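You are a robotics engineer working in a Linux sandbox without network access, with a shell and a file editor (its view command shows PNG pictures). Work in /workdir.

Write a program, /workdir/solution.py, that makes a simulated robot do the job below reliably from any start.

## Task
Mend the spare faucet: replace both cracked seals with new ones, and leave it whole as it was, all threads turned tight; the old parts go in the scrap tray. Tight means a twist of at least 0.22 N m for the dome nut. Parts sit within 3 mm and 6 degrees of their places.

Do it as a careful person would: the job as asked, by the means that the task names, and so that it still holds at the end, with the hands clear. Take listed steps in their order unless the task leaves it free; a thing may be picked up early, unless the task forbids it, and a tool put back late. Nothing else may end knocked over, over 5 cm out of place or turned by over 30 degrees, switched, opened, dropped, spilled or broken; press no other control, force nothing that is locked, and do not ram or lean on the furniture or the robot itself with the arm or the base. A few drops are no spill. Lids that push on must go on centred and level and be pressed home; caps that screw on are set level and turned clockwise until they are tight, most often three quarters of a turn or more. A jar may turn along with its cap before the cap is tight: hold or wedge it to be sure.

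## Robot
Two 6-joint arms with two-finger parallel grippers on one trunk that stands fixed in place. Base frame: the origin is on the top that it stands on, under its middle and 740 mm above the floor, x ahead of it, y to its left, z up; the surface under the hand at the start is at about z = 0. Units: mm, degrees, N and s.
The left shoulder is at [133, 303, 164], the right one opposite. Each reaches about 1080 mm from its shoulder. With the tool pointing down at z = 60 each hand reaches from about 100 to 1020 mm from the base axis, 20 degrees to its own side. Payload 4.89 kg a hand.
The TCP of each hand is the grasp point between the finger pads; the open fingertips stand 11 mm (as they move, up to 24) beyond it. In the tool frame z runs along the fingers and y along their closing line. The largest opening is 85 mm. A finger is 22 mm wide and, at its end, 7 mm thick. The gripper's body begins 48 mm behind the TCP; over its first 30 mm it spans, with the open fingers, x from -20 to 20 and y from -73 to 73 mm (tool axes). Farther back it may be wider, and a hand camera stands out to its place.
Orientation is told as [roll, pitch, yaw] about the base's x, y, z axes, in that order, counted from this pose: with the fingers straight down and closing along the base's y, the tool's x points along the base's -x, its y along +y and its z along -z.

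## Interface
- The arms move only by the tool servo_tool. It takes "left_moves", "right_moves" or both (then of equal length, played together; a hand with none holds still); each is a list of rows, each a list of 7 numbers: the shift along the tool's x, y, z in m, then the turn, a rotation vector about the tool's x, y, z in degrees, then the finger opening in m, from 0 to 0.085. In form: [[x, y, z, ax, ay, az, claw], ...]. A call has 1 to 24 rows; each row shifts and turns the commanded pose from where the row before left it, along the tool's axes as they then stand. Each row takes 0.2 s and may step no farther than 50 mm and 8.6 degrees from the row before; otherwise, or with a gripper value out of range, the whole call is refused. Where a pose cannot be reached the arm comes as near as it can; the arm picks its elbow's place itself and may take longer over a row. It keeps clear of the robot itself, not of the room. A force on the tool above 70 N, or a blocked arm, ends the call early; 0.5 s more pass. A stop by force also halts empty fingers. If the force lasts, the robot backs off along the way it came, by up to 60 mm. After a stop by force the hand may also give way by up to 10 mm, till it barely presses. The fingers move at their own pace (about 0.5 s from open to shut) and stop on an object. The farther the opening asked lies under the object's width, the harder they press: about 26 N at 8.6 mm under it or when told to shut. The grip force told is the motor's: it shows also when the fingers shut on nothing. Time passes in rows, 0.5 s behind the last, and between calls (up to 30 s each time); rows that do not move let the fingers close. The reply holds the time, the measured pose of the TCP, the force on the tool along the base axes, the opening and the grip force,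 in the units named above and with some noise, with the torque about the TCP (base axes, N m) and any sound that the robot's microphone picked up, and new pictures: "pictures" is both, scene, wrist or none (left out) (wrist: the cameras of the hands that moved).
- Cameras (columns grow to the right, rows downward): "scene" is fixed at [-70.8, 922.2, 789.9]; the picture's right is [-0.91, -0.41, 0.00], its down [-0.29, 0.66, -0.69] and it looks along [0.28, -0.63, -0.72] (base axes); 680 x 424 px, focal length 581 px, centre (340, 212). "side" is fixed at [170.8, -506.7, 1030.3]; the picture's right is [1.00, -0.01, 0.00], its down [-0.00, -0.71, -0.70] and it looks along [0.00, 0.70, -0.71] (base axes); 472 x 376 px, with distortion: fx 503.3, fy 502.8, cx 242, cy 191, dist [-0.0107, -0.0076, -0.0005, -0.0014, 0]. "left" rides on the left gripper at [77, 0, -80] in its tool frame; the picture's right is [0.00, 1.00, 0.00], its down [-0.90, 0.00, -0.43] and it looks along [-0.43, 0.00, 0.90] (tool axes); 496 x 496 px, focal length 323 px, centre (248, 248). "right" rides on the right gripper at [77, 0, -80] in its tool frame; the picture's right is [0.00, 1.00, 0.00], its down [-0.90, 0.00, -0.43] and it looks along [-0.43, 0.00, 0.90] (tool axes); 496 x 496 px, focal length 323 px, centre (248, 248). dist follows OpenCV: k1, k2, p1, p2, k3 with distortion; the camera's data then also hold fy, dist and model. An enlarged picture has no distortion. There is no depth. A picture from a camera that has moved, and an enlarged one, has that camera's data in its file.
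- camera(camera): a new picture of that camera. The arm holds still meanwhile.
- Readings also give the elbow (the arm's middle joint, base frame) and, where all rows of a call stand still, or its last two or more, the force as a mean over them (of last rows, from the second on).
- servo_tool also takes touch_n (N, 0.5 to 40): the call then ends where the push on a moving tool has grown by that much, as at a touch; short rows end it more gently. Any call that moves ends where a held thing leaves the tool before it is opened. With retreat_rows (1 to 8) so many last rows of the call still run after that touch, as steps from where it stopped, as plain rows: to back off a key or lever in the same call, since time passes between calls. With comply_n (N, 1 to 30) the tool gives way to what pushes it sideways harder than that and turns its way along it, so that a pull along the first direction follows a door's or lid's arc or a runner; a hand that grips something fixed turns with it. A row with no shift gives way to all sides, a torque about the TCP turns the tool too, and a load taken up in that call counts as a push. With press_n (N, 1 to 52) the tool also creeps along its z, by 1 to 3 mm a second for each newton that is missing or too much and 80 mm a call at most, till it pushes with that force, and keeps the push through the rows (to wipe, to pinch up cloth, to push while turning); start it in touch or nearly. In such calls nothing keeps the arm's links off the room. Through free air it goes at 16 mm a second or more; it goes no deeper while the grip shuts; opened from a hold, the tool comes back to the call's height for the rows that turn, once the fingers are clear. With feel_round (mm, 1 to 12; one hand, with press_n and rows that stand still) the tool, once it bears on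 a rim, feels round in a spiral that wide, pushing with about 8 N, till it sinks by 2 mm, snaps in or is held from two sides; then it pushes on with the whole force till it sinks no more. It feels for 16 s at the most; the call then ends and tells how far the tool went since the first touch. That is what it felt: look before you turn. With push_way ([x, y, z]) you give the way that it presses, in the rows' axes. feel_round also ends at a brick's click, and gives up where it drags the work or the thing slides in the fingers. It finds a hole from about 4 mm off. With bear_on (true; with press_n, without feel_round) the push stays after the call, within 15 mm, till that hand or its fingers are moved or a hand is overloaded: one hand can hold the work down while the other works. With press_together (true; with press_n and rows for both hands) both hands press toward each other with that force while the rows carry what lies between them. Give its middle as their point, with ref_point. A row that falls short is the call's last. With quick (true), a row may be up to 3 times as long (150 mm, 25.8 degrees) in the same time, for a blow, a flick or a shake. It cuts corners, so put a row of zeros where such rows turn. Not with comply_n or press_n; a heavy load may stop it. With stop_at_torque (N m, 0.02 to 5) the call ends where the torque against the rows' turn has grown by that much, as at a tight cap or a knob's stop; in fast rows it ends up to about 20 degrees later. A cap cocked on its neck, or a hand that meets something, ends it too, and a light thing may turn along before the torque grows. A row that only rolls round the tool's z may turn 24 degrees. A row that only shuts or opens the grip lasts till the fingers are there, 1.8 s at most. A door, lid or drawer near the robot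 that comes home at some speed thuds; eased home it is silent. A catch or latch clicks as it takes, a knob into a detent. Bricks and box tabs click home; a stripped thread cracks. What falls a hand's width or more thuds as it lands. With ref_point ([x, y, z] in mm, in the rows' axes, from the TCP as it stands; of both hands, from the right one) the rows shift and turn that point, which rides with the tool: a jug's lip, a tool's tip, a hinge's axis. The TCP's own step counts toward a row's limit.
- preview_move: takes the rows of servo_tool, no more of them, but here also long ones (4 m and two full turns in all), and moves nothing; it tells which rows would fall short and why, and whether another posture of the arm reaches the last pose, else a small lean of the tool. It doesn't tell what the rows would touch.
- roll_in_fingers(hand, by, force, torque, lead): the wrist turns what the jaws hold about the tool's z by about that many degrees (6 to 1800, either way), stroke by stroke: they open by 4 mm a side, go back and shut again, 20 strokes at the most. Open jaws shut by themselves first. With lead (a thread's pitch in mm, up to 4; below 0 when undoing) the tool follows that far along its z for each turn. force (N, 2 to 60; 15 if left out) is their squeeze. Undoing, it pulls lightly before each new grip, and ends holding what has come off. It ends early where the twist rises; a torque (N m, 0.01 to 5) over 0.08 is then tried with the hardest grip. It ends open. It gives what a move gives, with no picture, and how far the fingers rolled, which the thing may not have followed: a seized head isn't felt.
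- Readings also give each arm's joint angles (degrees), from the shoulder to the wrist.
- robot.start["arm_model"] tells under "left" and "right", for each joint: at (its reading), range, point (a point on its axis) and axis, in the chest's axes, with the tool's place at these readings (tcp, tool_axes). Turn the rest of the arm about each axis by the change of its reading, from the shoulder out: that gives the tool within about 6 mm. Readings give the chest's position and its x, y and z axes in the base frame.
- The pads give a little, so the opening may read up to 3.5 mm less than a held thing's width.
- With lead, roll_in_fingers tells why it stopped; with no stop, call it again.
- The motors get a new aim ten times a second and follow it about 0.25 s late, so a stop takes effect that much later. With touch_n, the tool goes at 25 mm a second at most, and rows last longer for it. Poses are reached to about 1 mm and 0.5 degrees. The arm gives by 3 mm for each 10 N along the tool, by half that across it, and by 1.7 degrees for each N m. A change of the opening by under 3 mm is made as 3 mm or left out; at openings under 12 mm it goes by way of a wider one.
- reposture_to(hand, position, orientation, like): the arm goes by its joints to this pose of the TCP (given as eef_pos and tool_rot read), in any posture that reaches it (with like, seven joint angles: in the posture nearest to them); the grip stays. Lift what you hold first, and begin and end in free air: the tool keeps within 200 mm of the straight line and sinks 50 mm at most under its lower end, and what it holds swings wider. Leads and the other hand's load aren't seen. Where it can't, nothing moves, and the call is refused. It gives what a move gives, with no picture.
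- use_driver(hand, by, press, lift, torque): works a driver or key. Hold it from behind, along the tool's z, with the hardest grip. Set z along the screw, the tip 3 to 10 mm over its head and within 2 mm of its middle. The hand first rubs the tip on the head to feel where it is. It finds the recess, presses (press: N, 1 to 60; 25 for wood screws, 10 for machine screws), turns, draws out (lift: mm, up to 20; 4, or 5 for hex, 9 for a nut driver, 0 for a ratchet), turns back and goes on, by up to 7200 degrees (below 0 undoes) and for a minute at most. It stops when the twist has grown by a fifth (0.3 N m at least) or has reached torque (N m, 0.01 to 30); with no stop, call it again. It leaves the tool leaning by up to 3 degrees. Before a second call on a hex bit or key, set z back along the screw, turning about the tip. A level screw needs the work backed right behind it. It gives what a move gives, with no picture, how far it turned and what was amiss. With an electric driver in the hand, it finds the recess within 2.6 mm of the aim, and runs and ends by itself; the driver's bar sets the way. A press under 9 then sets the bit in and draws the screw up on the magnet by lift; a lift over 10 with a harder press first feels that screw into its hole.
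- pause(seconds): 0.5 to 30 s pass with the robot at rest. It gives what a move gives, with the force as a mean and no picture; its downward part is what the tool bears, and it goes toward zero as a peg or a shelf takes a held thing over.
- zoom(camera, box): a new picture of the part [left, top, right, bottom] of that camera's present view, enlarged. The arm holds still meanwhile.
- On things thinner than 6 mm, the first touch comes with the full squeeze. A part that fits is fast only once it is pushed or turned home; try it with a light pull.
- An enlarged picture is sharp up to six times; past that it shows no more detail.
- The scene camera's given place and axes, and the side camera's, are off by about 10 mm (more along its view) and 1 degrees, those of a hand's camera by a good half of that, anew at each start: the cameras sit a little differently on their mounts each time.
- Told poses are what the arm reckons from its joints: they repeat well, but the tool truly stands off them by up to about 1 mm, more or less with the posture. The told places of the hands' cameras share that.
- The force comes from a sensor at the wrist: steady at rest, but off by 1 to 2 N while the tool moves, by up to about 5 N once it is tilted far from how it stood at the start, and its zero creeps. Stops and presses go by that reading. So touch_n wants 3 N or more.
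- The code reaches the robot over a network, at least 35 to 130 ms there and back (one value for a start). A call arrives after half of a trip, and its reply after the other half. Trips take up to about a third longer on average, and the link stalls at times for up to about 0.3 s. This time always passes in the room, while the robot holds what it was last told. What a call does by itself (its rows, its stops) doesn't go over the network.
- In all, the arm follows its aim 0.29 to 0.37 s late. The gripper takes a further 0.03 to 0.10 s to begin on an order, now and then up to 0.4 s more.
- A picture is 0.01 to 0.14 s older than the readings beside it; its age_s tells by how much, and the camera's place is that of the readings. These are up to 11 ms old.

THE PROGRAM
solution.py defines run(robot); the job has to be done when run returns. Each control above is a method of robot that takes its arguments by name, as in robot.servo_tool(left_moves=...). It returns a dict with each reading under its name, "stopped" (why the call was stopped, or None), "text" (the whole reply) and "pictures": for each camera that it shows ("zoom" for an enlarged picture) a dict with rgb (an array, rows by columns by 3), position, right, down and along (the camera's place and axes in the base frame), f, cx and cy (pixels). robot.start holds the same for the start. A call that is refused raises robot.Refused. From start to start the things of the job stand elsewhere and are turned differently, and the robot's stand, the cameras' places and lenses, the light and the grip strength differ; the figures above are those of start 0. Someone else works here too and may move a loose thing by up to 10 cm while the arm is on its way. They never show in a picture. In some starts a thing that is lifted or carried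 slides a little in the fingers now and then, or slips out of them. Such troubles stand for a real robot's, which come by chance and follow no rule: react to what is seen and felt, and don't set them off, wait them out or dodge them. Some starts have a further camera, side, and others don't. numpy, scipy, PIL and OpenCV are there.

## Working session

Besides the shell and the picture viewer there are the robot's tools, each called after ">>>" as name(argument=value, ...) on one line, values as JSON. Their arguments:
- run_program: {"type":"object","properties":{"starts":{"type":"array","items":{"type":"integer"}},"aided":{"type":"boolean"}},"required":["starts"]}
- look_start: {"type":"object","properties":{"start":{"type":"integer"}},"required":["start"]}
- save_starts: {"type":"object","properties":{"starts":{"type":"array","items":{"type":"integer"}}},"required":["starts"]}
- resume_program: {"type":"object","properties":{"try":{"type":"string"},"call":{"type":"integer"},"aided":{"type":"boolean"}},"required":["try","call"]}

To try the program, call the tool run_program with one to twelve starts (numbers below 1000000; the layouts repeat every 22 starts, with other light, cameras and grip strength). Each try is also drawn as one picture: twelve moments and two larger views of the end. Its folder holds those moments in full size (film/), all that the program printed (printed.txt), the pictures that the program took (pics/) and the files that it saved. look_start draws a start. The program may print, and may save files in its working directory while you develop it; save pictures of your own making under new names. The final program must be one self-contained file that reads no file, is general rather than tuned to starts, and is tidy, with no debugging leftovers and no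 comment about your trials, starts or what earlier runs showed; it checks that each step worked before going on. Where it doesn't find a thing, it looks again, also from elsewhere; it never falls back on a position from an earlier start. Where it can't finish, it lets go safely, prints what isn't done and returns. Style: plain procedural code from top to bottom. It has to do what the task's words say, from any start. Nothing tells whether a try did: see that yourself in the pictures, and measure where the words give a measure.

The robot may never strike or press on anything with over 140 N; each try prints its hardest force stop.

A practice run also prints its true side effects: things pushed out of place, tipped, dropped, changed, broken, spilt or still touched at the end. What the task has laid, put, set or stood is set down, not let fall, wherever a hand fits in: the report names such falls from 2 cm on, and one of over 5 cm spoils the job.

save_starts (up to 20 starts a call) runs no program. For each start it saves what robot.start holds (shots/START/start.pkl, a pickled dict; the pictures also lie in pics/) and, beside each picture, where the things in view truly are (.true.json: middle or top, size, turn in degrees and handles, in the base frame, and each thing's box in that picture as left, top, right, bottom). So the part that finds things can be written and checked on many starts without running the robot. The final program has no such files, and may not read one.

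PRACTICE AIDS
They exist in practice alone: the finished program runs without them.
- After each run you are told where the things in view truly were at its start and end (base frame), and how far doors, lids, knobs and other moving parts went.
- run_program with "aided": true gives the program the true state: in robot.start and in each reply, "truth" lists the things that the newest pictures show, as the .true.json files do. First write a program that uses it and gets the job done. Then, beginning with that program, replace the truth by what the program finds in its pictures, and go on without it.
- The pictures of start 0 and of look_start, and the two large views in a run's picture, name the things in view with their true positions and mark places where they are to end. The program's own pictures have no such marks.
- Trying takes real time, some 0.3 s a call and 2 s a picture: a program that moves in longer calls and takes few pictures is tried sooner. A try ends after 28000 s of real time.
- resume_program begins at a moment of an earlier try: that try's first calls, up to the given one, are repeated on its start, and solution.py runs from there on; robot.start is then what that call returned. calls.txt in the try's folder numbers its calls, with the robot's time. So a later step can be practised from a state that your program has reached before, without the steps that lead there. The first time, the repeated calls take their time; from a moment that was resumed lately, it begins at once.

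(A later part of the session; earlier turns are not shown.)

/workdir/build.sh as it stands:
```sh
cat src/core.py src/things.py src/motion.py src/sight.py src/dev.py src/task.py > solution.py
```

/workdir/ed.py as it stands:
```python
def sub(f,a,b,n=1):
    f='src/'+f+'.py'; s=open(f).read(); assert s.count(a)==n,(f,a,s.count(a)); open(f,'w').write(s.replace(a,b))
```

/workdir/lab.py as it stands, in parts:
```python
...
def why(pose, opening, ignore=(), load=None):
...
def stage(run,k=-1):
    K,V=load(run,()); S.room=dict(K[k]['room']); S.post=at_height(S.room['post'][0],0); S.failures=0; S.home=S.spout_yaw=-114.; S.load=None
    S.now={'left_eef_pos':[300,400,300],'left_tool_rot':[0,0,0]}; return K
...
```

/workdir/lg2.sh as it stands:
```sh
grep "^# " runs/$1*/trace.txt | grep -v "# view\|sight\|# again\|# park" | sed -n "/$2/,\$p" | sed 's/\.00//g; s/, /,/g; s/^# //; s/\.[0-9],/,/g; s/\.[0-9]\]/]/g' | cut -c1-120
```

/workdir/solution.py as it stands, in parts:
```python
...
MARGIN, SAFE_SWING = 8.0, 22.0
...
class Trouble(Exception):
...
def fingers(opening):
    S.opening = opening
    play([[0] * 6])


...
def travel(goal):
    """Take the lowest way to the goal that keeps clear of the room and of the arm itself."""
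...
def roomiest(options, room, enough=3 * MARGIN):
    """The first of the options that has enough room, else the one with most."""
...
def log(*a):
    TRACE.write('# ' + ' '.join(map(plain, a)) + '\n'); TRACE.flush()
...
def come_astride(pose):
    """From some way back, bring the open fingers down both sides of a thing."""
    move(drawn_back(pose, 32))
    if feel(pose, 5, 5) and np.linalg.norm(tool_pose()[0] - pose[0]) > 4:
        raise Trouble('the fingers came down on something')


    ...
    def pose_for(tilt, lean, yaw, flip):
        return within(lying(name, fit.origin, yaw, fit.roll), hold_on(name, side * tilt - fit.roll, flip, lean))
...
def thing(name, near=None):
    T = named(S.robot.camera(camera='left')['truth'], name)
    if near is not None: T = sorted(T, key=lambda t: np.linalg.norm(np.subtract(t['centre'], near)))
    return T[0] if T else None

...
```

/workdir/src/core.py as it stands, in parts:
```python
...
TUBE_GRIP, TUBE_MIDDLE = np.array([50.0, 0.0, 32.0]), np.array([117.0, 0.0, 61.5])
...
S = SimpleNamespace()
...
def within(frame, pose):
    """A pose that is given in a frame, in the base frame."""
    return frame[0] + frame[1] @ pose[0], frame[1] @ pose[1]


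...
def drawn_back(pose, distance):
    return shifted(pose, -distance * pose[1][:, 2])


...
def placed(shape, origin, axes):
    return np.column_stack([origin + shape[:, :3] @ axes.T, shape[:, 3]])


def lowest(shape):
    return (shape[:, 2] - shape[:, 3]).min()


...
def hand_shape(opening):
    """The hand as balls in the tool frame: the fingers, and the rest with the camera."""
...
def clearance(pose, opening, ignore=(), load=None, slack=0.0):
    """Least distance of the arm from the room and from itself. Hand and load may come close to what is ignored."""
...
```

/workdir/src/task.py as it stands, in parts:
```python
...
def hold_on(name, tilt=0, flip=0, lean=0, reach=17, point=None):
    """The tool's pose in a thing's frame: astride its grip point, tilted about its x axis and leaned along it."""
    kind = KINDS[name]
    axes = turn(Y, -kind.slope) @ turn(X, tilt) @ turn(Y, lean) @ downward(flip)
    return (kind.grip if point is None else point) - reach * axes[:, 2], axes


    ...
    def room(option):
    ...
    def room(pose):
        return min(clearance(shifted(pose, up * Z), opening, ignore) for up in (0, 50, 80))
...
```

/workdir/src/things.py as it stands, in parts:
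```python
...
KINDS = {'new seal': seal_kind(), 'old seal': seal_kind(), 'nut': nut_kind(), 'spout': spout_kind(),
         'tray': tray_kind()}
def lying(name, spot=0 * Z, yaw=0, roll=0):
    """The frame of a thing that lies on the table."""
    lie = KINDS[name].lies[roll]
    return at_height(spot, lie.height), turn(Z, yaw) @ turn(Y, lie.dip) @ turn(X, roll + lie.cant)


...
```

```bash
cd /workdir; cat > t24.py <<'E'
exec(open('lab.py').read())
K=stage('runs/083_start148')
print(S.room.keys())
name='spout'; frame=lying(name,[440,575,0],269.6,94); kind=KINDS[name]
res=[]
for tilt,lean,flip,pt in product((32,15,0,-15,-30,-45),(0,15,-15,30,-30),(0,180),(0,.33,.66)):
    p=within(frame,hold_on(name,tilt-94,flip,lean,17,TUBE_GRIP+pt*(TUBE_MIDDLE-TUBE_GRIP)))
    c=min(clearance(drawn_back(p,b),42,(name,)) for b in (0,60))
    res.append((round(c),tilt,lean,flip,pt,round(lowest(placed(hand_shape(42)[0],*p)),1),why(p,42,(name,))))
for r in sorted(res,key=lambda r:-r[0])[:12]: print(r)
for name in ('spout','nut','new seal'):
    k=KINDS[name]
    for roll,lie in k.lies.items():
        if roll: print(name,roll,[round(lowest(placed(hand_shape(k.opening)[0],*within(lying(name,roll=roll),hold_on(name,np.sign(roll)*t-roll,k.flips[0],l)))),1) for t in (lie.tilts[0],15,0,-15,-30) for l in (0,15,-15)])
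E
python t24.py
```

```text
dict_keys(['walls', 'mast', 'faucet', 'post', 'leaflet', 'tray', 'nut', 'spout'])
(2, -15, -30, 180, 0, np.float64(4.2), ([('leaflet/hand', 2), ('leaflet/far', 11), ('table', 41)], -38))
(1, 15, -30, 180, 0, np.float64(5.4), ([('leaflet/hand', 1), ('table', 44), ('nut/hand', 46)], -52))
(1, 0, -30, 0, 0, np.float64(10.5), ([('leaflet/hand', 1), ('nut/hand', 29), ('leaflet/far', 47)], -45))
(1, 0, -30, 180, 0, np.float64(10.5), ([('leaflet/hand', 1), ('leaflet/far', 47), ('nut/hand', 51)], -45))
(0, -15, -30, 0, 0, np.float64(4.2), ([('leaflet/hand', 0), ('leaflet/far', 11), ('nut/hand', 32)], -38))
(-1, 32, -15, 180, 0, np.float64(0.2), ([('leaflet/hand', -1), ('post/hand', 28), ('table', 31)], -63))
(-1, 32, -30, 0, 0, np.float64(-1.2), ([('leaflet/hand', -1), ('nut/hand', 19), ('table', 27)], -62))
(-1, 32, -30, 180, 0, np.float64(-1.2), ([('leaflet/hand', -1), ('table', 27), ('post/hand', 37)], -62))
(-4, 15, -15, 180, 0, np.float64(6.9), ([('leaflet/hand', -4), ('table', 49), ('faucet/shoulder', 56)], -51))
(-5, 32, -15, 180, 0.66, np.float64(-3.4), ([('leaflet/hand', -5), ('post/hand', 23), ('faucet/hand', 26)], -63))
(-6, 32, -30, 180, 0.66, np.float64(-4.7), ([('leaflet/hand', -6), ('table', 24), ('post/hand', 25)], -61))
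(-8, 15, 0, 0, 0.66, np.float64(4.0), ([('leaflet/hand', -8), ('post/hand', 37), ('faucet/hand', 40)], -44))
spout 94 [np.float64(0.6), np.float64(-0.7), np.float64(0.2), np.float64(7.5), np.float64(6.0), np.float64(6.9), np.float64(12.7), np.float64(11.2), np.float64(12.0), np.float64(6.3), np.float64(4.8), np.float64(5.6), np.float64(0.3), np.float64(-1.1), np.float64(-0.2)]
spout -94 [np.float64(0.6), np.float64(-0.7), np.float64(0.2), np.float64(7.5), np.float64(6.0), np.float64(6.9), np.float64(12.7), np.float64(11.2), np.float64(12.0), np.float64(6.3), np.float64(4.8), np.float64(5.6), np.float64(0.3), np.float64(-1.1), np.float64(-0.2)]
spout 180 [np.float64(3.2), np.float64(2.1), np.float64(4.4), np.float64(13.4), np.float64(11.9), np.float64(14.3), np.float64(19.8), np.float64(18.2), np.float64(20.6), np.float64(13.4), np.float64(11.9), np.float64(14.3), np.float64(7.4), np.float64(6.1), np.float64(8.5)]
nut 90 [np.float64(14.2), np.float64(7.2), np.float64(7.2), np.float64(16.3), np.float64(8.2), np.float64(8.2), np.float64(18.0), np.float64(9.6), np.float64(9.6), np.float64(16.3), np.float64(8.2), np.float64(8.2), np.float64(14.6), np.float64(7.3), np.float64(7.3)]
nut 180 [np.float64(10.3), np.float64(4.9), np.float64(4.9), np.float64(14.3), np.float64(6.2), np.float64(6.2), np.float64(16.0), np.float64(7.6), np.float64(7.6), np.float64(14.3), np.float64(6.2), np.float64(6.2), np.float64(12.6), np.float64(5.3), np.float64(5.3)]
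new seal 90 [np.float64(11.2), np.float64(4.9), np.float64(4.9), np.float64(12.8), np.float64(5.8), np.float64(5.8), np.float64(14.4), np.float64(7.1), np.float64(7.1), np.float64(12.8), np.float64(5.8), np.float64(5.8), np.float64(11.2), np.float64(4.9), np.float64(4.9)]
```

```bash
cd /workdir; cat > /tmp/e.py <<'E'
import sys; sys.path.insert(0,'/workdir')
from ed import sub
sub('motion','''    """The first of the options that has enough room, else the one with most."""
    best, widest = None, MARGIN / 2
''','''    """The first of the options that has enough room, else the one with most. Each failure uses up some margin."""
    best, widest = None, MARGIN / 2 - 1.5 * S.failures
''')
sub('task','''            return -1
''','''            return -np.inf
''')
sub('sight','''            return -1
''','''            return -np.inf
''')
sub('sight','return -1 if hidden','return -np.inf if hidden')
sub('task','''def roll_over(name, fit):''','''def room_astride(pose, opening, ignore=()):
    """The room that the hand has as it comes astride a fallen thing. The fingertips may just meet the table."""
    return min(lowest(placed(hand_shape(opening)[0], *pose)) + MARGIN + 2,
               *(clearance(drawn_back(pose, back), opening, ignore) for back in (0, 30, 60)))


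def take_up(pose, opening, squeeze):
    fingers(opening)
    travel(drawn_back(pose, 60))
    come_astride(pose)
    fingers(squeeze)


def roll_over(name, fit):''')
sub('task','''    tilt, lean, _, flip = option = roomiest(
        product((lie.tilts[0], 15, 0, -15), (0, 15, -15), yaws, kind.flips),
        lambda option: min(clearance(drawn_back(pose_for(*option), back), kind.opening, (name,)) for back in (0, 60)),
        MARGIN)
    log('roll over', option)  # DEV
    fingers(kind.opening)
    travel(drawn_back(pose_for(*option), 60))
    come_astride(pose_for(*option))
    fingers(kind.squeeze)
''','''    options = [*product(lie.tilts[:1], (0, 15, -15), yaws, kind.flips),
               *product((0, 15, -15, -30), (0, 15, -15, 30, -30, 42, -42), yaws, kind.flips)]
    option = roomiest(options, lambda option: room_astride(pose_for(*option), kind.opening, (name,)), MARGIN)
    tilt, lean, _, flip = option
    log('roll over', option)  # DEV
    take_up(pose_for(*option), kind.opening, kind.squeeze)
''')
sub('task','''    def room(hold):
        return min(clearance(drawn_back(within(fit.frame, hold), back), 36) for back in (0, 30, 60))
    middle''','''    middle''')
sub('task','fit.score < 0.38 or','fit.score < 0.44 or')
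sub('task','''    hold = roomiest([hold_on('spout', tilt - roll, flip, lean, 12, point) for tilt in (0, 20, -20, 40, -40)
                     for point in np.linspace(TUBE_GRIP, TUBE_MIDDLE, 5) for lean in (0, 20, -20) for flip in (0, 180)],
                    room, MARGIN)
    fingers(36)
    travel(drawn_back(within(fit.frame, hold), 60))
    come_astride(within(fit.frame, hold))
    fingers(0)
''','''    holds_on_tube = [hold_on('spout', tilt - roll, flip, lean, 14, point) for tilt, point, lean, flip in product(
        (0, 20, -20, 40, -40), np.linspace(TUBE_GRIP, TUBE_MIDDLE, 5), (0, 20, -20), (0, 180))]
    hold = roomiest(holds_on_tube, lambda hold: room_astride(within(fit.frame, hold), 36), MARGIN)
    take_up(within(fit.frame, hold), 36, 0)
''')
sub('task',"fallen.score > max(0.28, fit.score)","fallen.score > max(0.36, fit.score)")
E
python /tmp/e.py; grep -n "S.failures" src/*.py | wc -l; sh build.sh; python -c "import ast;ast.parse(open('solution.py').read())"; grep -n "roomiest" src/*.py | cut -c1-140
```

```text
15
src/exp0.py:20:    o = roomiest(options, lambda o: min(clearance(drawn_back(pose_for(o), b), 56, (name,)) for b in (0, 60)))
src/motion.py:150:def roomiest(options, room, enough=3 * MARGIN):
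src/sight.py:102:    travel(poses[roomiest(options, room)])
src/task.py:73:    spot, yaw = roomiest([(S.post + reach * heading(way), yaw) for reach in range(140, 400, 30)
src/task.py:110:    option = roomiest(options, lambda option: room_astride(pose_for(*option), kind.opening, (name,)), MARGIN)
src/task.py:139:            return roomiest(poses, room, 4 * MARGIN)
src/task.py:178:    return roomiest([turn(outward, lean) @ axes for lean in (0, 2, 4) for axes in options], room, 14)
src/task.py:372:    first, second = roomiest([(yaw, yaw + way) for way in (90, -90, 60, -60, 0) for yaw in yaws_from_here()], room)
src/task.py:474:        return roomiest([(S.home + offset, hold_on('spout', lean=lean, reach=9)) for lean in (TUBE_SLOPE, 13)
src/task.py:503:    option = roomiest(sorted(options, key=lambda option: abs(option[0]) + abs(option[1])), room, 16)
src/task.py:571:    hold = roomiest(holds_on_tube, lambda hold: room_astride(within(fit.frame, hold), 36), MARGIN)
src/task.py:621:        hold = roomiest([S.spout_hold] + others, room, MARGIN)
```

>>> run_program(starts=[150,151,152,153,154,155,156,157,158,159,160,161], aided=true)

```text
start 150: the program ran to its end; ended at 840 s after 482 calls; force stops 0; side effects: none; picture: runs/084_start150/film.png
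truly, at the start (base frame, mm): seal middle [340.0, 251.0, 5.0], turned -21.0 degrees; swivel spout middle [226.0, 555.0, 89.0], turned -114.0 degrees; seal middle [104.0, 144.0, 5.0], turned 166.0 degrees; dome nut middle [255.0, 620.0, 115.0], turned -90.0 degrees; cracked seal middle [255.0, 620.0, 97.0], turned -90.0 degrees; fix scrap top [199.0, 324.0, 4.0], turned 41.0 degrees; leaflet middle [572.0, 332.0, 133.0], turned -102.0 degrees; vent cap middle [315.0, -75.0, 8.0], turned -90.0 degrees; spares block middle [250.0, 145.0, 10.0], turned -90.0 degrees; seedling pot middle [313.0, -155.0, 24.0], turned -90.0 degrees; seedling pot middle [240.0, -115.0, 24.0], turned -90.0 degrees
truly, at the end (base frame, mm): seal middle [255.0, 619.0, 49.0], turned -36.0 degrees; swivel spout middle [227.0, 554.0, 89.0], turned -113.0 degrees; seal middle [256.0, 620.0, 97.0], turned 135.0 degrees; dome nut middle [255.0, 620.0, 115.0], turned -175.0 degrees; cracked seal middle [185.0, 308.0, 9.0], turned -78.0 degrees; cracked seal middle [218.0, 337.0, 9.0], turned -61.0 degrees; fix scrap top [199.0, 324.0, 4.0], turned 41.0 degrees; scrap tray middle [199.0, 324.0, 11.0], turned 41.0 degrees; spares block middle [250.0, 145.0, 10.0], turned -90.0 degrees; leaflet middle [572.0, 332.0, 133.0], turned -102.0 degrees; leaflet middle [630.0, -400.0, 133.0], turned -90.0 degrees; vent cap middle [315.0, -75.0, 8.0], turned -90.0 degrees; seedling pot middle [313.0, -235.0, 24.0], turned -90.0 degrees; propagator trough middle [270.0, -440.0, 30.0], turned -90.0 degrees; seedling pot middle [240.0, -275.0, 24.0], turned -90.0 degrees; seedling pot middle [240.0, -115.0, 24.0], turned -90.0 degrees
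The faucet is mended.

start 151: the program ran to its end; ended at 1007 s after 521 calls; force stops 0; side effects: none; picture: runs/084_start151/film.png
truly, at the start (base frame, mm): seal middle [207.0, 427.0, 5.0], turned 160.0 degrees; swivel spout middle [226.0, 555.0, 89.0], turned -114.0 degrees; seal middle [259.0, 300.0, 5.0], turned 120.0 degrees; dome nut middle [255.0, 620.0, 115.0], turned -90.0 degrees; cracked seal middle [255.0, 620.0, 97.0], turned -90.0 degrees; vent cap middle [315.0, -75.0, 8.0], turned -90.0 degrees; seedling pot middle [313.0, -155.0, 24.0], turned -90.0 degrees; seedling pot middle [240.0, -115.0, 24.0], turned -90.0 degrees; spares block middle [250.0, 145.0, 10.0], turned -90.0 degrees; seedling pot middle [240.0, -195.0, 24.0], turned -90.0 degrees; seedling pot middle [313.0, -235.0, 24.0], turned -90.0 degrees; pot deck middle [435.0, -225.0, 13.0], turned -90.0 degrees
truly, at the end (base frame, mm): seal middle [255.0, 620.0, 49.0], turned 20.0 degrees; swivel spout middle [227.0, 555.0, 89.0], turned -114.0 degrees; seal middle [256.0, 620.0, 97.0], turned 61.0 degrees; dome nut middle [255.0, 620.0, 115.0], turned -159.0 degrees; cracked seal middle [146.0, 203.0, 9.0], turned -76.0 degrees; cracked seal middle [147.0, 155.0, 9.0], turned -58.0 degrees; fix scrap top [141.0, 180.0, 4.0], turned 89.0 degrees; scrap tray middle [141.0, 180.0, 11.0], turned 89.0 degrees; spares block middle [250.0, 145.0, 10.0], turned -90.0 degrees; seedling pot middle [240.0, -115.0, 24.0], turned -90.0 degrees; vent cap middle [315.0, -75.0, 8.0], turned -90.0 degrees; leaflet middle [630.0, -400.0, 133.0], turned -90.0 degrees; seedling pot middle [313.0, -155.0, 24.0], turned -90.0 degrees; seedling pot middle [313.0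, -235.0, 24.0], turned -90.0 degrees; seedling pot middle [240.0, -195.0, 24.0], turned -90.0 degrees; propagator trough middle [270.0, -440.0, 30.0], turned -90.0 degrees
The faucet is mended.

start 152: the program ran to its end; ended at 967 s after 578 calls; force stops 0; side effects: none; picture: runs/084_start152/film.png
truly, at the start (base frame, mm): seal middle [365.0, 87.0, 5.0], turned -174.0 degrees; swivel spout middle [226.0, 455.0, 89.0], turned -114.0 degrees; seal middle [167.0, 227.0, 5.0], turned 115.0 degrees; dome nut middle [255.0, 520.0, 115.0], turned -90.0 degrees; cracked seal middle [255.0, 520.0, 97.0], turned -90.0 degrees; fix scrap top [288.0, 204.0, 4.0], turned -23.0 degrees; scrap tray middle [288.0, 204.0, 11.0], turned -23.0 degrees; leaflet middle [572.0, 330.0, 133.0], turned -84.0 degrees; spares block middle [250.0, 45.0, 10.0], turned -90.0 degrees
truly, at the end (base frame, mm): seal middle [256.0, 520.0, 97.0], turned 120.0 degrees; swivel spout middle [225.0, 456.0, 89.0], turned -116.0 degrees; dome nut middle [255.0, 520.0, 115.0], turned 108.0 degrees; cracked seal middle [264.0, 207.0, 9.0], turned -75.0 degrees; cracked seal middle [306.0, 190.0, 9.0], turned -22.0 degrees; fix scrap top [288.0, 204.0, 4.0], turned -23.0 degrees; scrap tray middle [288.0, 204.0, 11.0], turned -23.0 degrees; leaflet middle [572.0, 330.0, 133.0], turned -84.0 degrees; spares block middle [250.0, 45.0, 10.0], turned -90.0 degrees; seedling pot middle [313.0, -335.0, 24.0], turned -90.0 degrees; seedling pot middle [313.0, -255.0, 24.0], turned -90.0 degrees; pot deck middle [435.0, -325.0, 13.0], turned -90.0 degrees; seedling pot middle [240.0, -375.0, 24.0], turned -90.0 degrees; seedling pot middle [240.0, -295.0, 24.0],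 turned -90.0 degrees; leaflet middle [629.0, -500.0, 133.0], turned -90.0 degrees
The faucet is mended.

start 153: the program ran to its end; ended at 920 s after 542 calls; force stops 0; side effects: none; picture: runs/084_start153/film.png
truly, at the start (base frame, mm): seal middle [97.0, 91.0, 5.0], turned 124.0 degrees; swivel spout middle [226.0, 455.0, 89.0], turned -114.0 degrees; seal middle [214.0, -73.0, 5.0], turned 0.0 degrees; dome nut middle [255.0, 520.0, 115.0], turned -90.0 degrees; cracked seal middle [255.0, 520.0, 97.0], turned -90.0 degrees; fix scrap top [226.0, 246.0, 4.0], turned -151.0 degrees; leaflet middle [455.0, 307.0, 133.0], turned -93.0 degrees; spares block middle [250.0, 45.0, 10.0], turned -90.0 degrees; scrap tray middle [226.0, 246.0, 11.0], turned -151.0 degrees; vent cap middle [315.0, -175.0, 8.0], turned -90.0 degrees; seedling pot middle [240.0, -215.0, 24.0], turned -90.0 degrees
truly, at the end (base frame, mm): seal middle [255.0, 519.0, 49.0], turned 89.0 degrees; swivel spout middle [225.0, 455.0, 89.0], turned -115.0 degrees; seal middle [256.0, 520.0, 97.0], turned -68.0 degrees; dome nut middle [255.0, 520.0, 115.0], turned 50.0 degrees; cracked seal middle [207.0, 229.0, 9.0], turned -89.0 degrees; cracked seal middle [248.0, 253.0, 9.0], turned -35.0 degrees; fix scrap top [226.0, 246.0, 4.0], turned -151.0 degrees; scrap tray middle [226.0, 246.0, 11.0], turned -151.0 degrees; leaflet middle [455.0, 307.0, 133.0], turned -93.0 degrees; spares block middle [250.0, 45.0, 10.0], turned -90.0 degrees; seedling pot middle [313.0, -335.0, 24.0], turned -90.0 degrees; seedling pot middle [313.0, -255.0, 24.0], turned -90.0 degrees; pot deck middle [435.0, -325.0, 13.0], turned -90.0 degrees; seedling pot middle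 [240.0, -375.0, 24.0], turned -90.0 degrees; seedling pot middle [240.0, -295.0, 24.0], turned -90.0 degrees; leaflet middle [629.0, -500.0, 133.0], turned -90.0 degrees
The faucet is mended.

start 154: the program ran to its end; ended at 878 s after 511 calls; force stops 0; side effects: none; picture: runs/084_start154/film.png
truly, at the start (base frame, mm): seal middle [78.0, 102.0, 5.0], turned 112.0 degrees; swivel spout middle [226.0, 455.0, 89.0], turned -114.0 degrees; seal middle [356.0, 307.0, 5.0], turned 36.0 degrees; dome nut middle [255.0, 520.0, 115.0], turned -90.0 degrees; cracked seal middle [255.0, 520.0, 97.0], turned -90.0 degrees; fix scrap top [138.0, 256.0, 4.0], turned -43.0 degrees; scrap tray middle [138.0, 256.0, 11.0], turned -43.0 degrees; leaflet middle [577.0, 265.0, 133.0], turned -99.0 degrees; spares block middle [250.0, 45.0, 10.0], turned -90.0 degrees
truly, at the end (base frame, mm): seal middle [256.0, 520.0, 97.0], turned -14.0 degrees; swivel spout middle [226.0, 455.0, 89.0], turned -115.0 degrees; seal middle [255.0, 519.0, 49.0], turned 12.0 degrees; dome nut middle [255.0, 520.0, 115.0], turned 141.0 degrees; cracked seal middle [117.0, 271.0, 9.0], turned 17.0 degrees; cracked seal middle [150.0, 236.0, 9.0], turned -30.0 degrees; fix scrap top [138.0, 256.0, 4.0], turned -43.0 degrees; scrap tray middle [138.0, 256.0, 11.0], turned -43.0 degrees; spares block middle [250.0, 45.0, 10.0], turned -90.0 degrees; seedling pot middle [313.0, -335.0, 24.0], turned -90.0 degrees; seedling pot middle [313.0, -255.0, 24.0], turned -90.0 degrees; leaflet middle [577.0, 265.0, 133.0], turned -99.0 degrees; pot deck middle [435.0, -325.0, 13.0], turned -90.0 degrees; seedling pot middle [240.0, -375.0, 24.0], turned -90.0 degrees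; seedling pot middle [240.0, -295.0, 24.0], turned -90.0 degrees; leaflet middle [629.0, -500.0, 133.0], turned -90.0 degrees
The faucet is mended.

start 155: the program ran to its end; ended at 994 s after 564 calls; force stops 0; side effects: none; picture: runs/084_start155/film.png
truly, at the start (base frame, mm): seal middle [445.0, 573.0, 5.0], turned -29.0 degrees; swivel spout middle [226.0, 555.0, 89.0], turned -114.0 degrees; seal middle [226.0, 7.0, 5.0], turned 22.0 degrees; dome nut middle [255.0, 620.0, 115.0], turned -90.0 degrees; cracked seal middle [255.0, 620.0, 97.0], turned -90.0 degrees; fix scrap top [205.0, 379.0, 4.0], turned 96.0 degrees; vent cap middle [315.0, -75.0, 8.0], turned -90.0 degrees; spares block middle [250.0, 145.0, 10.0], turned -90.0 degrees; seedling pot middle [313.0, -155.0, 24.0], turned -90.0 degrees; seedling pot middle [240.0, -115.0, 24.0], turned -90.0 degrees; leaflet middle [503.0, 315.0, 133.0], turned -89.0 degrees; seedling pot middle [240.0, -195.0, 24.0], turned -90.0 degrees; seedling pot middle [313.0, -235.0, 24.0], turned -90.0 degrees; pot deck middle [435.0, -225.0, 13.0], turned -90.0 degrees
truly, at the end (base frame, mm): seal middle [256.0, 620.0, 97.0], turned -71.0 degrees; swivel spout middle [227.0, 554.0, 89.0], turned -114.0 degrees; seal middle [255.0, 619.0, 49.0], turned 10.0 degrees; dome nut middle [255.0, 620.0, 115.0], turned 4.0 degrees; cracked seal middle [206.0, 403.0, 9.0], turned -120.0 degrees; cracked seal middle [209.0, 353.0, 9.0], turned -145.0 degrees; fix scrap top [205.0, 378.0, 4.0], turned 95.0 degrees; scrap tray middle [205.0, 378.0, 11.0], turned 95.0 degrees; leaflet middle [503.0, 315.0, 133.0], turned -89.0 degrees; spares block middle [250.0, 145.0, 10.0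], turned -90.0 degrees; leaflet middle [630.0, -400.0, 133.0], turned -90.0 degrees; seedling pot middle [313.0, -235.0, 24.0], turned -90.0 degrees; propagator trough middle [270.0, -440.0, 30.0], turned -90.0 degrees; seedling pot middle [240.0, -275.0, 24.0], turned -90.0 degrees; pot deck middle [435.0, -225.0, 13.0], turned -90.0 degrees
Trying to fit the upper new seal: the new seal is not in the fingers
The faucet is mended.

start 156: the program ran to its end; ended at 925 s after 576 calls; force stops 0; side effects: none; picture: runs/084_start156/film.png
truly, at the start (base frame, mm): seal middle [391.0, 203.0, 5.0], turned -143.0 degrees; swivel spout middle [226.0, 455.0, 89.0], turned -114.0 degrees; seal middle [360.0, 386.0, 5.0], turned -31.0 degrees; dome nut middle [255.0, 520.0, 115.0], turned -90.0 degrees; cracked seal middle [255.0, 520.0, 97.0], turned -90.0 degrees; fix scrap top [147.0, 213.0, 4.0], turned -99.0 degrees; spares block middle [250.0, 45.0, 10.0], turned -90.0 degrees; vent cap middle [315.0, -175.0, 8.0], turned -90.0 degrees; leaflet middle [571.0, 267.0, 133.0], turned -83.0 degrees; seedling pot middle [240.0, -215.0, 24.0], turned -90.0 degrees; seedling pot middle [313.0, -255.0, 24.0], turned -90.0 degrees
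truly, at the end (base frame, mm): seal middle [255.0, 519.0, 49.0], turned -173.0 degrees; swivel spout middle [226.0, 455.0, 89.0], turned -115.0 degrees; seal middle [256.0, 520.0, 97.0], turned -74.0 degrees; dome nut middle [255.0, 520.0, 115.0], turned -13.0 degrees; cracked seal middle [157.0, 236.0, 9.0], turned -164.0 degrees; cracked seal middle [148.0, 193.0, 9.0], turned -26.0 degrees; fix scrap top [148.0, 213.0, 4.0], turned -99.0 degrees; scrap tray middle [148.0, 213.0, 11.0], turned -99.0 degrees; spares block middle [250.0, 45.0, 10.0], turned -90.0 degrees; leaflet middle [571.0, 267.0, 133.0], turned -83.0 degrees; seedling pot middle [313.0, -335.0, 24.0], turned -90.0 degrees; seedling pot middle [313.0, -255.0, 24.0], turned -90.0 degrees; pot deck middle [435.0, -325.0, 13.0], turned -90.0 degrees; seedling pot middle [240.0, -375.0, 24.0], turned -90.0 degrees; seedling pot middle [240.0, -295.0, 24.0], turned -90.0 degrees; leaflet middle [629.0, -500.0, 133.0], turned -90.0 degrees
The faucet is mended.

start 157: the program ran to its end; ended at 964 s after 553 calls; force stops 0; side effects: none; picture: runs/084_start157/film.png
truly, at the start (base frame, mm): seal middle [342.0, 36.0, 5.0], turned -170.0 degrees; swivel spout middle [226.0, 455.0, 89.0], turned -114.0 degrees; seal middle [146.0, 144.0, 5.0], turned -133.0 degrees; dome nut middle [255.0, 520.0, 115.0], turned -90.0 degrees; cracked seal middle [255.0, 520.0, 97.0], turned -90.0 degrees; fix scrap top [162.0, 296.0, 4.0], turned -8.0 degrees; leaflet middle [423.0, 327.0, 133.0], turned -94.0 degrees; spares block middle [250.0, 45.0, 10.0], turned -90.0 degrees
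truly, at the end (base frame, mm): seal middle [256.0, 520.0, 97.0], turned 142.0 degrees; swivel spout middle [226.0, 455.0, 89.0], turned -114.0 degrees; dome nut middle [255.0, 520.0, 115.0], turned -27.0 degrees; cracked seal middle [136.0, 297.0, 9.0], turned -76.0 degrees; cracked seal middle [183.0, 291.0, 9.0], turned -45.0 degrees; fix scrap top [162.0, 296.0, 4.0], turned -8.0 degrees; scrap tray middle [162.0, 296.0, 11.0], turned -8.0 degrees; leaflet middle [423.0, 327.0, 133.0], turned -94.0 degrees; spares block middle [250.0, 45.0, 10.0], turned -90.0 degrees; seedling pot middle [313.0, -335.0, 24.0], turned -90.0 degrees; seedling pot middle [313.0, -255.0, 24.0], turned -90.0 degrees; pot deck middle [435.0, -325.0, 13.0], turned -90.0 degrees; seedling pot middle [240.0, -375.0, 24.0], turned -90.0 degrees; seedling pot middle [240.0, -295.0, 24.0], turned -90.0 degrees; leaflet middle [629.0, -500.0, 133.0], turned -90.0 degrees
Trying to fit the lower new seal: the new seal is not in the fingers
The faucet is mended.

start 158: the program ran to its end; ended at 878 s after 512 calls; force stops 0; side effects: none; picture: runs/084_start158/film.png
truly, at the start (base frame, mm): seal middle [106.0, 59.0, 5.0], turned -153.0 degrees; swivel spout middle [226.0, 455.0, 89.0], turned -114.0 degrees; seal middle [147.0, 155.0, 5.0], turned -96.0 degrees; dome nut middle [255.0, 520.0, 115.0], turned -90.0 degrees; cracked seal middle [255.0, 520.0, 97.0], turned -90.0 degrees; fix scrap top [219.0, 295.0, 4.0], turned 76.0 degrees; leaflet middle [463.0, 326.0, 133.0], turned -72.0 degrees; scrap tray middle [219.0, 295.0, 11.0], turned 76.0 degrees; spares block middle [250.0, 45.0, 10.0], turned -90.0 degrees
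truly, at the end (base frame, mm): seal middle [255.0, 519.0, 49.0], turned -151.0 degrees; swivel spout middle [226.0, 455.0, 89.0], turned -115.0 degrees; seal middle [256.0, 520.0, 97.0], turned -149.0 degrees; dome nut middle [255.0, 520.0, 115.0], turned -62.0 degrees; cracked seal middle [230.0, 317.0, 9.0], turned -162.0 degrees; cracked seal middle [219.0, 270.0, 9.0], turned -53.0 degrees; fix scrap top [220.0, 295.0, 4.0], turned 76.0 degrees; scrap tray middle [220.0, 295.0, 11.0], turned 76.0 degrees; leaflet middle [463.0, 326.0, 133.0], turned -72.0 degrees; spares block middle [250.0, 45.0, 10.0], turned -90.0 degrees; seedling pot middle [313.0, -335.0, 24.0], turned -90.0 degrees; seedling pot middle [313.0, -255.0, 24.0], turned -90.0 degrees; pot deck middle [435.0, -325.0, 13.0], turned -90.0 degrees; seedling pot middle [240.0, -375.0, 24.0], turned -90.0 degrees; seedling pot middle [240.0, -295.0, 24.0], turned -90.0 degrees; leaflet middle [629.0, -500.0, 133.0], turned -90.0 degrees
The faucet is mended.

start 159: the program ran to its end; ended at 977 s after 581 calls; force stops 0; side effects: none; picture: runs/084_start159/film.png
truly, at the start (base frame, mm): seal middle [99.0, 157.0, 5.0], turned -112.0 degrees; swivel spout middle [226.0, 455.0, 89.0], turned -114.0 degrees; seal middle [58.0, 274.0, 5.0], turned -44.0 degrees; dome nut middle [255.0, 520.0, 115.0], turned -90.0 degrees; cracked seal middle [255.0, 520.0, 97.0], turned -90.0 degrees; fix scrap top [301.0, 252.0, 4.0], turned -132.0 degrees; scrap tray middle [301.0, 252.0, 11.0], turned -132.0 degrees; leaflet middle [504.0, 267.0, 133.0], turned -93.0 degrees; vent cap middle [315.0, -175.0, 8.0], turned -90.0 degrees; spares block middle [250.0, 45.0,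 10.0], turned -90.0 degrees
truly, at the end (base frame, mm): seal middle [255.0, 520.0, 49.0], turned -153.0 degrees; swivel spout middle [225.0, 456.0, 89.0], turned -115.0 degrees; seal middle [255.0, 520.0, 97.0], turned 123.0 degrees; dome nut middle [255.0, 520.0, 115.0], turned 105.0 degrees; cracked seal middle [291.0, 231.0, 9.0], turned -73.0 degrees; cracked seal middle [322.0, 264.0, 9.0], turned -23.0 degrees; fix scrap top [301.0, 252.0, 4.0], turned -132.0 degrees; leaflet middle [504.0, 267.0, 133.0], turned -93.0 degrees; scrap tray middle [301.0, 252.0, 11.0], turned -132.0 degrees; spares block middle [250.0, 45.0, 10.0], turned -90.0 degrees; seedling pot middle [313.0, -335.0, 24.0], turned -90.0 degrees; seedling pot middle [313.0, -255.0, 24.0], turned -90.0 degrees; pot deck middle [435.0, -325.0, 13.0], turned -90.0 degrees; seedling pot middle [240.0, -375.0, 24.0], turned -90.0 degrees; seedling pot middle [240.0, -295.0, 24.0], turned -90.0 degrees; leaflet middle [630.0, -500.0, 133.0], turned -90.0 degrees
Trying to put the dome nut on: the nut is not in the fingers
The faucet is mended.

start 160: the program ran to its end; ended at 857 s after 489 calls; force stops 0; side effects: none; picture: runs/084_start160/film.png
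truly, at the start (base frame, mm): seal middle [333.0, 39.0, 5.0], turned 118.0 degrees; swivel spout middle [226.0, 555.0, 89.0], turned -114.0 degrees; seal middle [347.0, 164.0, 5.0], turned -50.0 degrees; dome nut middle [255.0, 620.0, 115.0], turned -90.0 degrees; cracked seal middle [255.0, 620.0, 97.0], turned -90.0 degrees; fix scrap top [315.0, 302.0, 4.0], turned 167.0 degrees; vent cap middle [315.0, -75.0, 8.0], turned -90.0 degrees; spares block middle [250.0, 145.0, 10.0], turned -90.0 degrees; seedling pot middle [313.0, -155.0, 24.0], turned -90.0 degrees; seedling pot middle [240.0, -115.0, 24.0], turned -90.0 degrees; scrap tray middle [315.0, 302.0, 11.0], turned 167.0 degrees; seedling pot middle [240.0, -195.0, 24.0], turned -90.0 degrees
truly, at the end (base frame, mm): seal middle [256.0, 620.0, 97.0], turned 85.0 degrees; swivel spout middle [227.0, 555.0, 89.0], turned -113.0 degrees; seal middle [255.0, 619.0, 49.0], turned -58.0 degrees; dome nut middle [255.0, 620.0, 115.0], turned -173.0 degrees; cracked seal middle [294.0, 303.0, 9.0], turned -75.0 degrees; cracked seal middle [341.0, 287.0, 9.0], turned -59.0 degrees; fix scrap top [318.0, 301.0, 4.0], turned 167.0 degrees; scrap tray middle [318.0, 301.0, 11.0], turned 167.0 degrees; spares block middle [250.0, 145.0, 10.0], turned -90.0 degrees; leaflet middle [517.0, 400.0, 133.0], turned -91.0 degrees; vent cap middle [315.0, -75.0, 8.0], turned -90.0 degrees; leaflet middle [630.0, -400.0, 133.0], turned -90.0 degrees; seedling pot middle [313.0, -235.0, 24.0], turned -90.0 degrees; seedling pot middle [240.0, -115.0, 24.0], turned -90.0 degrees; propagator trough middle [270.0, -440.0, 30.0], turned -90.0 degrees; seedling pot middle [240.0, -275.0, 24.0], turned -90.0 degrees
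The faucet is mended.

start 161: the program ran to its end; ended at 802 s after 450 calls; force stops 0; side effects: none; picture: runs/084_start161/film.png
truly, at the start (base frame, mm): seal middle [336.0, 232.0, 5.0], turned -139.0 degrees; swivel spout middle [226.0, 555.0, 89.0], turned -114.0 degrees; seal middle [325.0, 151.0, 5.0], turned 162.0 degrees; dome nut middle [255.0, 620.0, 115.0], turned -90.0 degrees; cracked seal middle [255.0, 620.0, 97.0], turned -90.0 degrees; fix scrap top [255.0, 396.0, 4.0], turned 82.0 degrees; leaflet middle [524.0, 312.0, 133.0], turned -103.0 degrees; vent cap middle [315.0, -75.0, 8.0], turned -90.0 degrees; pot deck middle [435.0, -225.0, 13.0], turned -90.0 degrees; seedling pot middle [313.0, -155.0, 24.0], turned -90.0 degrees
truly, at the end (base frame, mm): seal middle [256.0, 620.0, 97.0], turned 165.0 degrees; swivel spout middle [227.0, 555.0, 89.0], turned -114.0 degrees; seal middle [255.0, 620.0, 49.0], turned 141.0 degrees; dome nut middle [255.0, 620.0, 115.0], turned 154.0 degrees; cracked seal middle [257.0, 373.0, 9.0], turned -11.0 degrees; cracked seal middle [266.0, 418.0, 9.0], turned 25.0 degrees; fix scrap top [256.0, 396.0, 4.0], turned 82.0 degrees; scrap tray middle [256.0, 396.0, 11.0], turned 82.0 degrees; spares block middle [250.0, 145.0, 10.0], turned -90.0 degrees; leaflet middle [524.0, 312.0, 133.0], turned -103.0 degrees; leaflet middle [630.0, -400.0, 133.0], turned -90.0 degrees; seedling pot middle [313.0, -235.0, 24.0], turned -90.0 degrees; propagator trough middle [270.0, -440.0, 30.0], turned -90.0 degrees; seedling pot middle [240.0, -275.0, 24.0], turned -90.0 degrees; pot deck middle [435.0, -225.0, 13.0], turned -90.0 degrees
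The faucet is mended.
```

```bash
cd /workdir; for r in runs/084*; do echo "$r $(grep -A2 '# tighten True' $r/trace.txt | grep then | sed 's/# *then//; s/, /,/g' | tr -d '\n') top $(grep '# nut top' $r/trace.txt | awk '{print $4}' | tr '\n' ' ') slid $(grep '# slid' $r/trace.txt | awk '{print $4}' | tr '\n' ' ') laid $(grep '# laid' $r/trace.txt | awk '{print $4}' | tr '\n' ' ')"; done; grep -H "TROUBLE" runs/084*/trace.txt | cut -c1-150; grep -l -i "thud\|crack" runs/084*/trace.txt
```

```text
runs/084_start150  top 130.20 131.80 130.40  slid 9.40 -1.00 39.80 -0.80 1.40  laid -0.40 -1.37 0.12 -2.27 
runs/084_start151  top 129.80 131.20 130.20  slid 31.90 -0.50 0.50 1.00  laid -0.80 0.60 -0.38 -2.17 0.20 1.00 
runs/084_start152  top 130.40 131.90 130.80  slid 26.60 25.00 20.60 20.50  laid -1.30 -0.60 1.42 0.90 0.00 
runs/084_start153  top 130.00 131.30 130.50  slid 53.10 3.00 -1.83 -0.70  laid 0.40 -0.77 0.71 -1.17 
runs/084_start154  top 130.20 131.60 130.40  slid 48.70 38.70 0.00 -0.80 -0.30  laid -0.50 -1.27 0.12 -3.97 
runs/084_start155  top 130.10 131.70 130.40  slid 50.10 -0.80 24.80 24.60 25.10 24.90 -0.50  laid -1.40 -2.57 7.82 -0.77 -0.10 6.68 
runs/084_start156  top 130.50 131.90 131.00  slid 44.30 42.00 38.80 36.30 0.70 1.10  laid -0.70 -2.17 -1.08 -2.37 -0.40 
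runs/084_start157  top 129.80 131.30 130.00  slid -1.93 0.10 1.60  laid -1.30 -0.77 -0.59 0.73 
runs/084_start158  top 129.90 131.30 130.30  slid 0.27 -0.80  laid -1.00 -0.87 -1.19 -1.87 
runs/084_start159  top 129.90 131.20 130.40  slid 52.30 0.50 39.60 -0.80 -0.90  laid -0.90 1.10 -0.18 -0.40 0.20 3.80 
runs/084_start160  top 130.10 131.50 130.40  slid -0.90 39.90 0.00 -0.50  laid -0.90 0.10 -1.28 -0.90 
runs/084_start161  top 130.50 131.80 131.10  slid -0.80 0.00 -0.10  laid -0.70 -2.07 -0.68 -1.97 
runs/084_start155/trace.txt:# TROUBLE the new seal is not in the fingers [254.7, 621.1, 178.0]
runs/084_start157/trace.txt:# TROUBLE the new seal is not in the fingers [254.4, 520.2, 143.0]
runs/084_start159/trace.txt:# TROUBLE the nut is not in the fingers [430.7, 623.7, 73.6]
runs/084_start150/trace.txt
runs/084_start151/trace.txt
runs/084_start152/trace.txt
runs/084_start153/trace.txt
runs/084_start154/trace.txt
runs/084_start155/trace.txt
runs/084_start156/trace.txt
runs/084_start157/trace.txt
runs/084_start158/trace.txt
runs/084_start159/trace.txt
runs/084_start160/trace.txt
runs/084_start161/trace.txt
```

View /workdir/runs/084_start159/film.png

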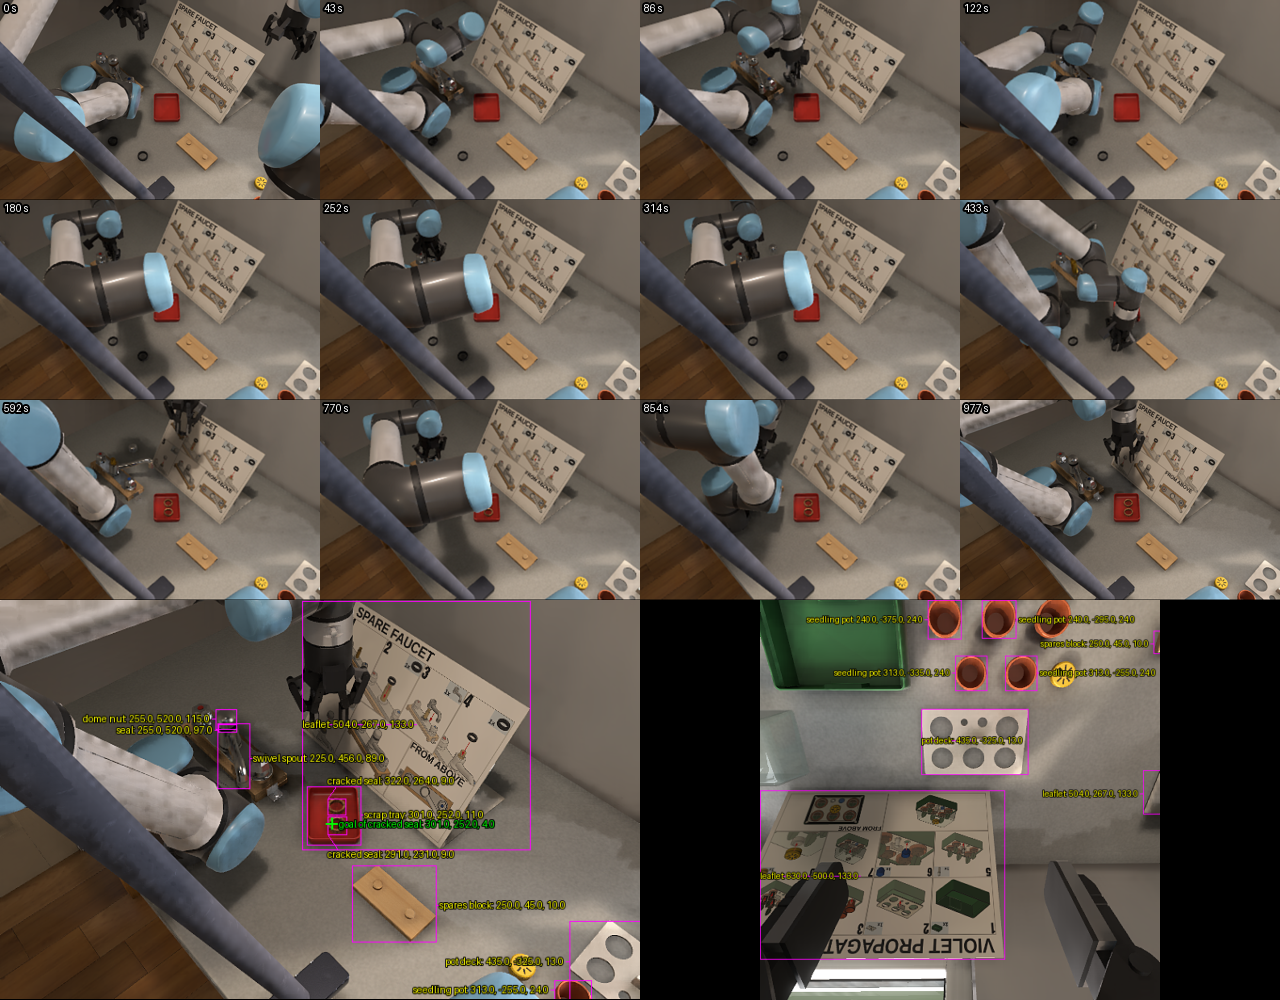

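```bash
cd /workdir; for r in runs/084*; do echo "$r $(grep -A8 '^# tighten [T1]' $r/trace.txt | grep then | sed 's/# *then//; s/, /,/g' | tr -d '\n')"; done; sh lg2.sh 084_start152 "== fit the lower" | grep -v "stroke\|post\|probe" | head -40;  sh lg2.sh 084_start157 "== fit the lower" | grep -v "stroke\|post\|probe" | head -16; sh lg2.sh 084_start155 "== fit the upper" | grep -v "stroke\|post\|probe" | head -30
```

```text
runs/084_start150  [0.57,0.58,0.53] [0.71,0.51,0.53] [0.75,0.53,0.54]
runs/084_start151  [0.23,-0.28,0.10] [-0.03,-0.06,0.27] [-0.01,-0.37,0.06]
runs/084_start152  [0.11,-0.11,-0.21] [0.25,0.01,-0.11] [-0.05,0.11,-0.01]
runs/084_start153  [0.03,-0.00,-0.07] [-0.12,-0.30,-0.22] [0.04,-0.16,-0.22]
runs/084_start154  [0.23,0.04,0.03] [-0.30,-0.21,-0.02] [-0.09,-0.08,0.03]
runs/084_start155  [-0.02,-0.24,-0.21] [0.16,0.12,-0.15] [0.79,0.14,-0.13]
runs/084_start156  [-0.14,-0.20,-0.10] [0.05,-0.05,0.10] [-0.07,-0.18,-0.32]
runs/084_start157  [0.30,0.23,0.34] [0.34,0.27,0.25] [0.40,0.27,0.18]
runs/084_start158  [0.36,0.20,0.11] [0.20,0.02,-0.03] [0.22,-0.06,-0.27]
runs/084_start159  [-0.08,0.06,-0.17] [-0.07,-0.13,-0.04] [-0.01,-0.12,0.13]
runs/084_start160  [0.45,0.00,0.39] [0.42,0.19,-0.05] [0.52,0.26,0.01]
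runs/084_start161  [0.53,0.57,0.44] [0.49,0.11,0.36] [0.19,0.43,-0.11]
== fit the lower new seal 0 415.70
located new seal [167,228,0] 0 0 0.80 [TRUE,[167,227,5],115,0]
table at -1.32 lean 15
laid at 0
located new seal [322,772,0] 0 0 0.82 [TRUE,[323,771,5],113,0]
table at -1.88 lean 0
wedge 25.20 10.70 [-1,-2,10] False
wedge 27.40 2 [2,-2,2] False
wedge 30.70 2.80 [2,-3,5] False
let go at 58.60 31.10
stack 55.46
== put the spout on 0 520.60
located spout [429,821,0] 330.33 0 0.67 [TRUE,[500,783,28],-30,12]
held [{name: swivel spout,centre: [305,470,160],size: [188,46,78],yaw: -44,tilt: 4,foot_top_z: [119,200]}]
slid to 26.60
slid to 25
slid to 20.60
slid to 20.50
stack 93.66
spout [-47,0] 50 0.38
== fit the upper new seal 0 638.30
located new seal [366,89,0] 0 0 0.77 [TRUE,[365,87,5],-174,0]
table at -1.78 lean 0
wedge 25.90 16.60 [-3,-2,15] False
wedge 27.40 0.10 [-0,0,-0] False
wedge 30 0.20 [-0,-0,4] False
let go at 11.60 30
stack 103.46
== put the dome nut on 0 680.10
located nut [419,683,0] 0 0 0.50 [TRUE,[418,682,14],-43,0]
nut met the stud at [0,-0,6]
nut top 131.90 [-0,0,0]
nut top 130.80 [-0,0,-0]
== tighten the dome nut 0 801.50
swivel -47 -112.62 [-8,-32,180] 11.95
swivelled -112.84 [-0,2,-2]
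tighten False 0.04 [4,10,-1]
  then [-0.04,0.07,-0.02]
tighten False 0.09 [-1,-2,1]
  then [0.04,-0.03,0.06]
== fit the lower new seal 0 436.40
located new seal [145,144,0] 0 0 0.83 [TRUE,[146,144,5],-133,0]
table at -1.68 lean 0
TROUBLE the new seal is not in the fingers [254,520,143]
== fit the lower new seal 1 478.20
stack 54.86
== put the spout on 0 489.80
located spout [429,821,0] 331.07 0 0.66 [TRUE,[499,785,28],-30,13]
held [{name: swivel spout,centre: [288,456,160],size: [188,46,78],yaw: -63,tilt: 0,foot_top_z: [121,199]}]
slid to -1.93
== fit the upper new seal 0 547.10
located new seal [340,38,0] 0 0 0.82 [TRUE,[342,36,5],-170,0]
table at -1.68 lean 0
wedge 34.40 34.50 [-0,-0,0] False
slid to 0.10
let go at 2.10 36
== fit the upper new seal 0 583.10
located new seal [444,574,0] 0 0 0.68 [TRUE,[445,573,5],-29,0]
table at -1.52 lean 15
laid at -0.10
located new seal [322,870,0] 0 0 0.74 [TRUE,[322,870,5],-45,0]
table at -1.78 lean 0
TROUBLE the new seal is not in the fingers [254,621,178]
== fit the upper new seal 1 670.70
stack 93.96
located new seal [267,850,0] 117.54 90 0.49 [TRUE,[274,851,17],119,90]
roll over [30,0,117.54,90]
laid at 6.68
located new seal [325,870,0] 0 0 0.72 [TRUE,[327,871,5],-75,180]
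table at -1.68 lean 0
wedge 35.60 41.50 [0,0,0] False
slid to -0.50
let go at 1.50 36.50
stack 103.56
== put the dome nut on 0 760.20
located nut [426,719,0] 0 0 0.60 [TRUE,[428,720,14],27,0]
nut met the stud at [-0,-0,5]
nut top 131.70 [0,1,0]
nut top 130.40 [-0,1,1]
== tighten the dome nut 0 857.60
swivel -73 -112.79 [0,-8,180] 17.22
swivelled -112.77 [-0,0,-1]
tighten False 0 [-0,1,0]
  then [-0.04,0.03,-0.01]
tighten False -0.20 [0,1,0]
  then [0.04,0.03,-0.03]
```

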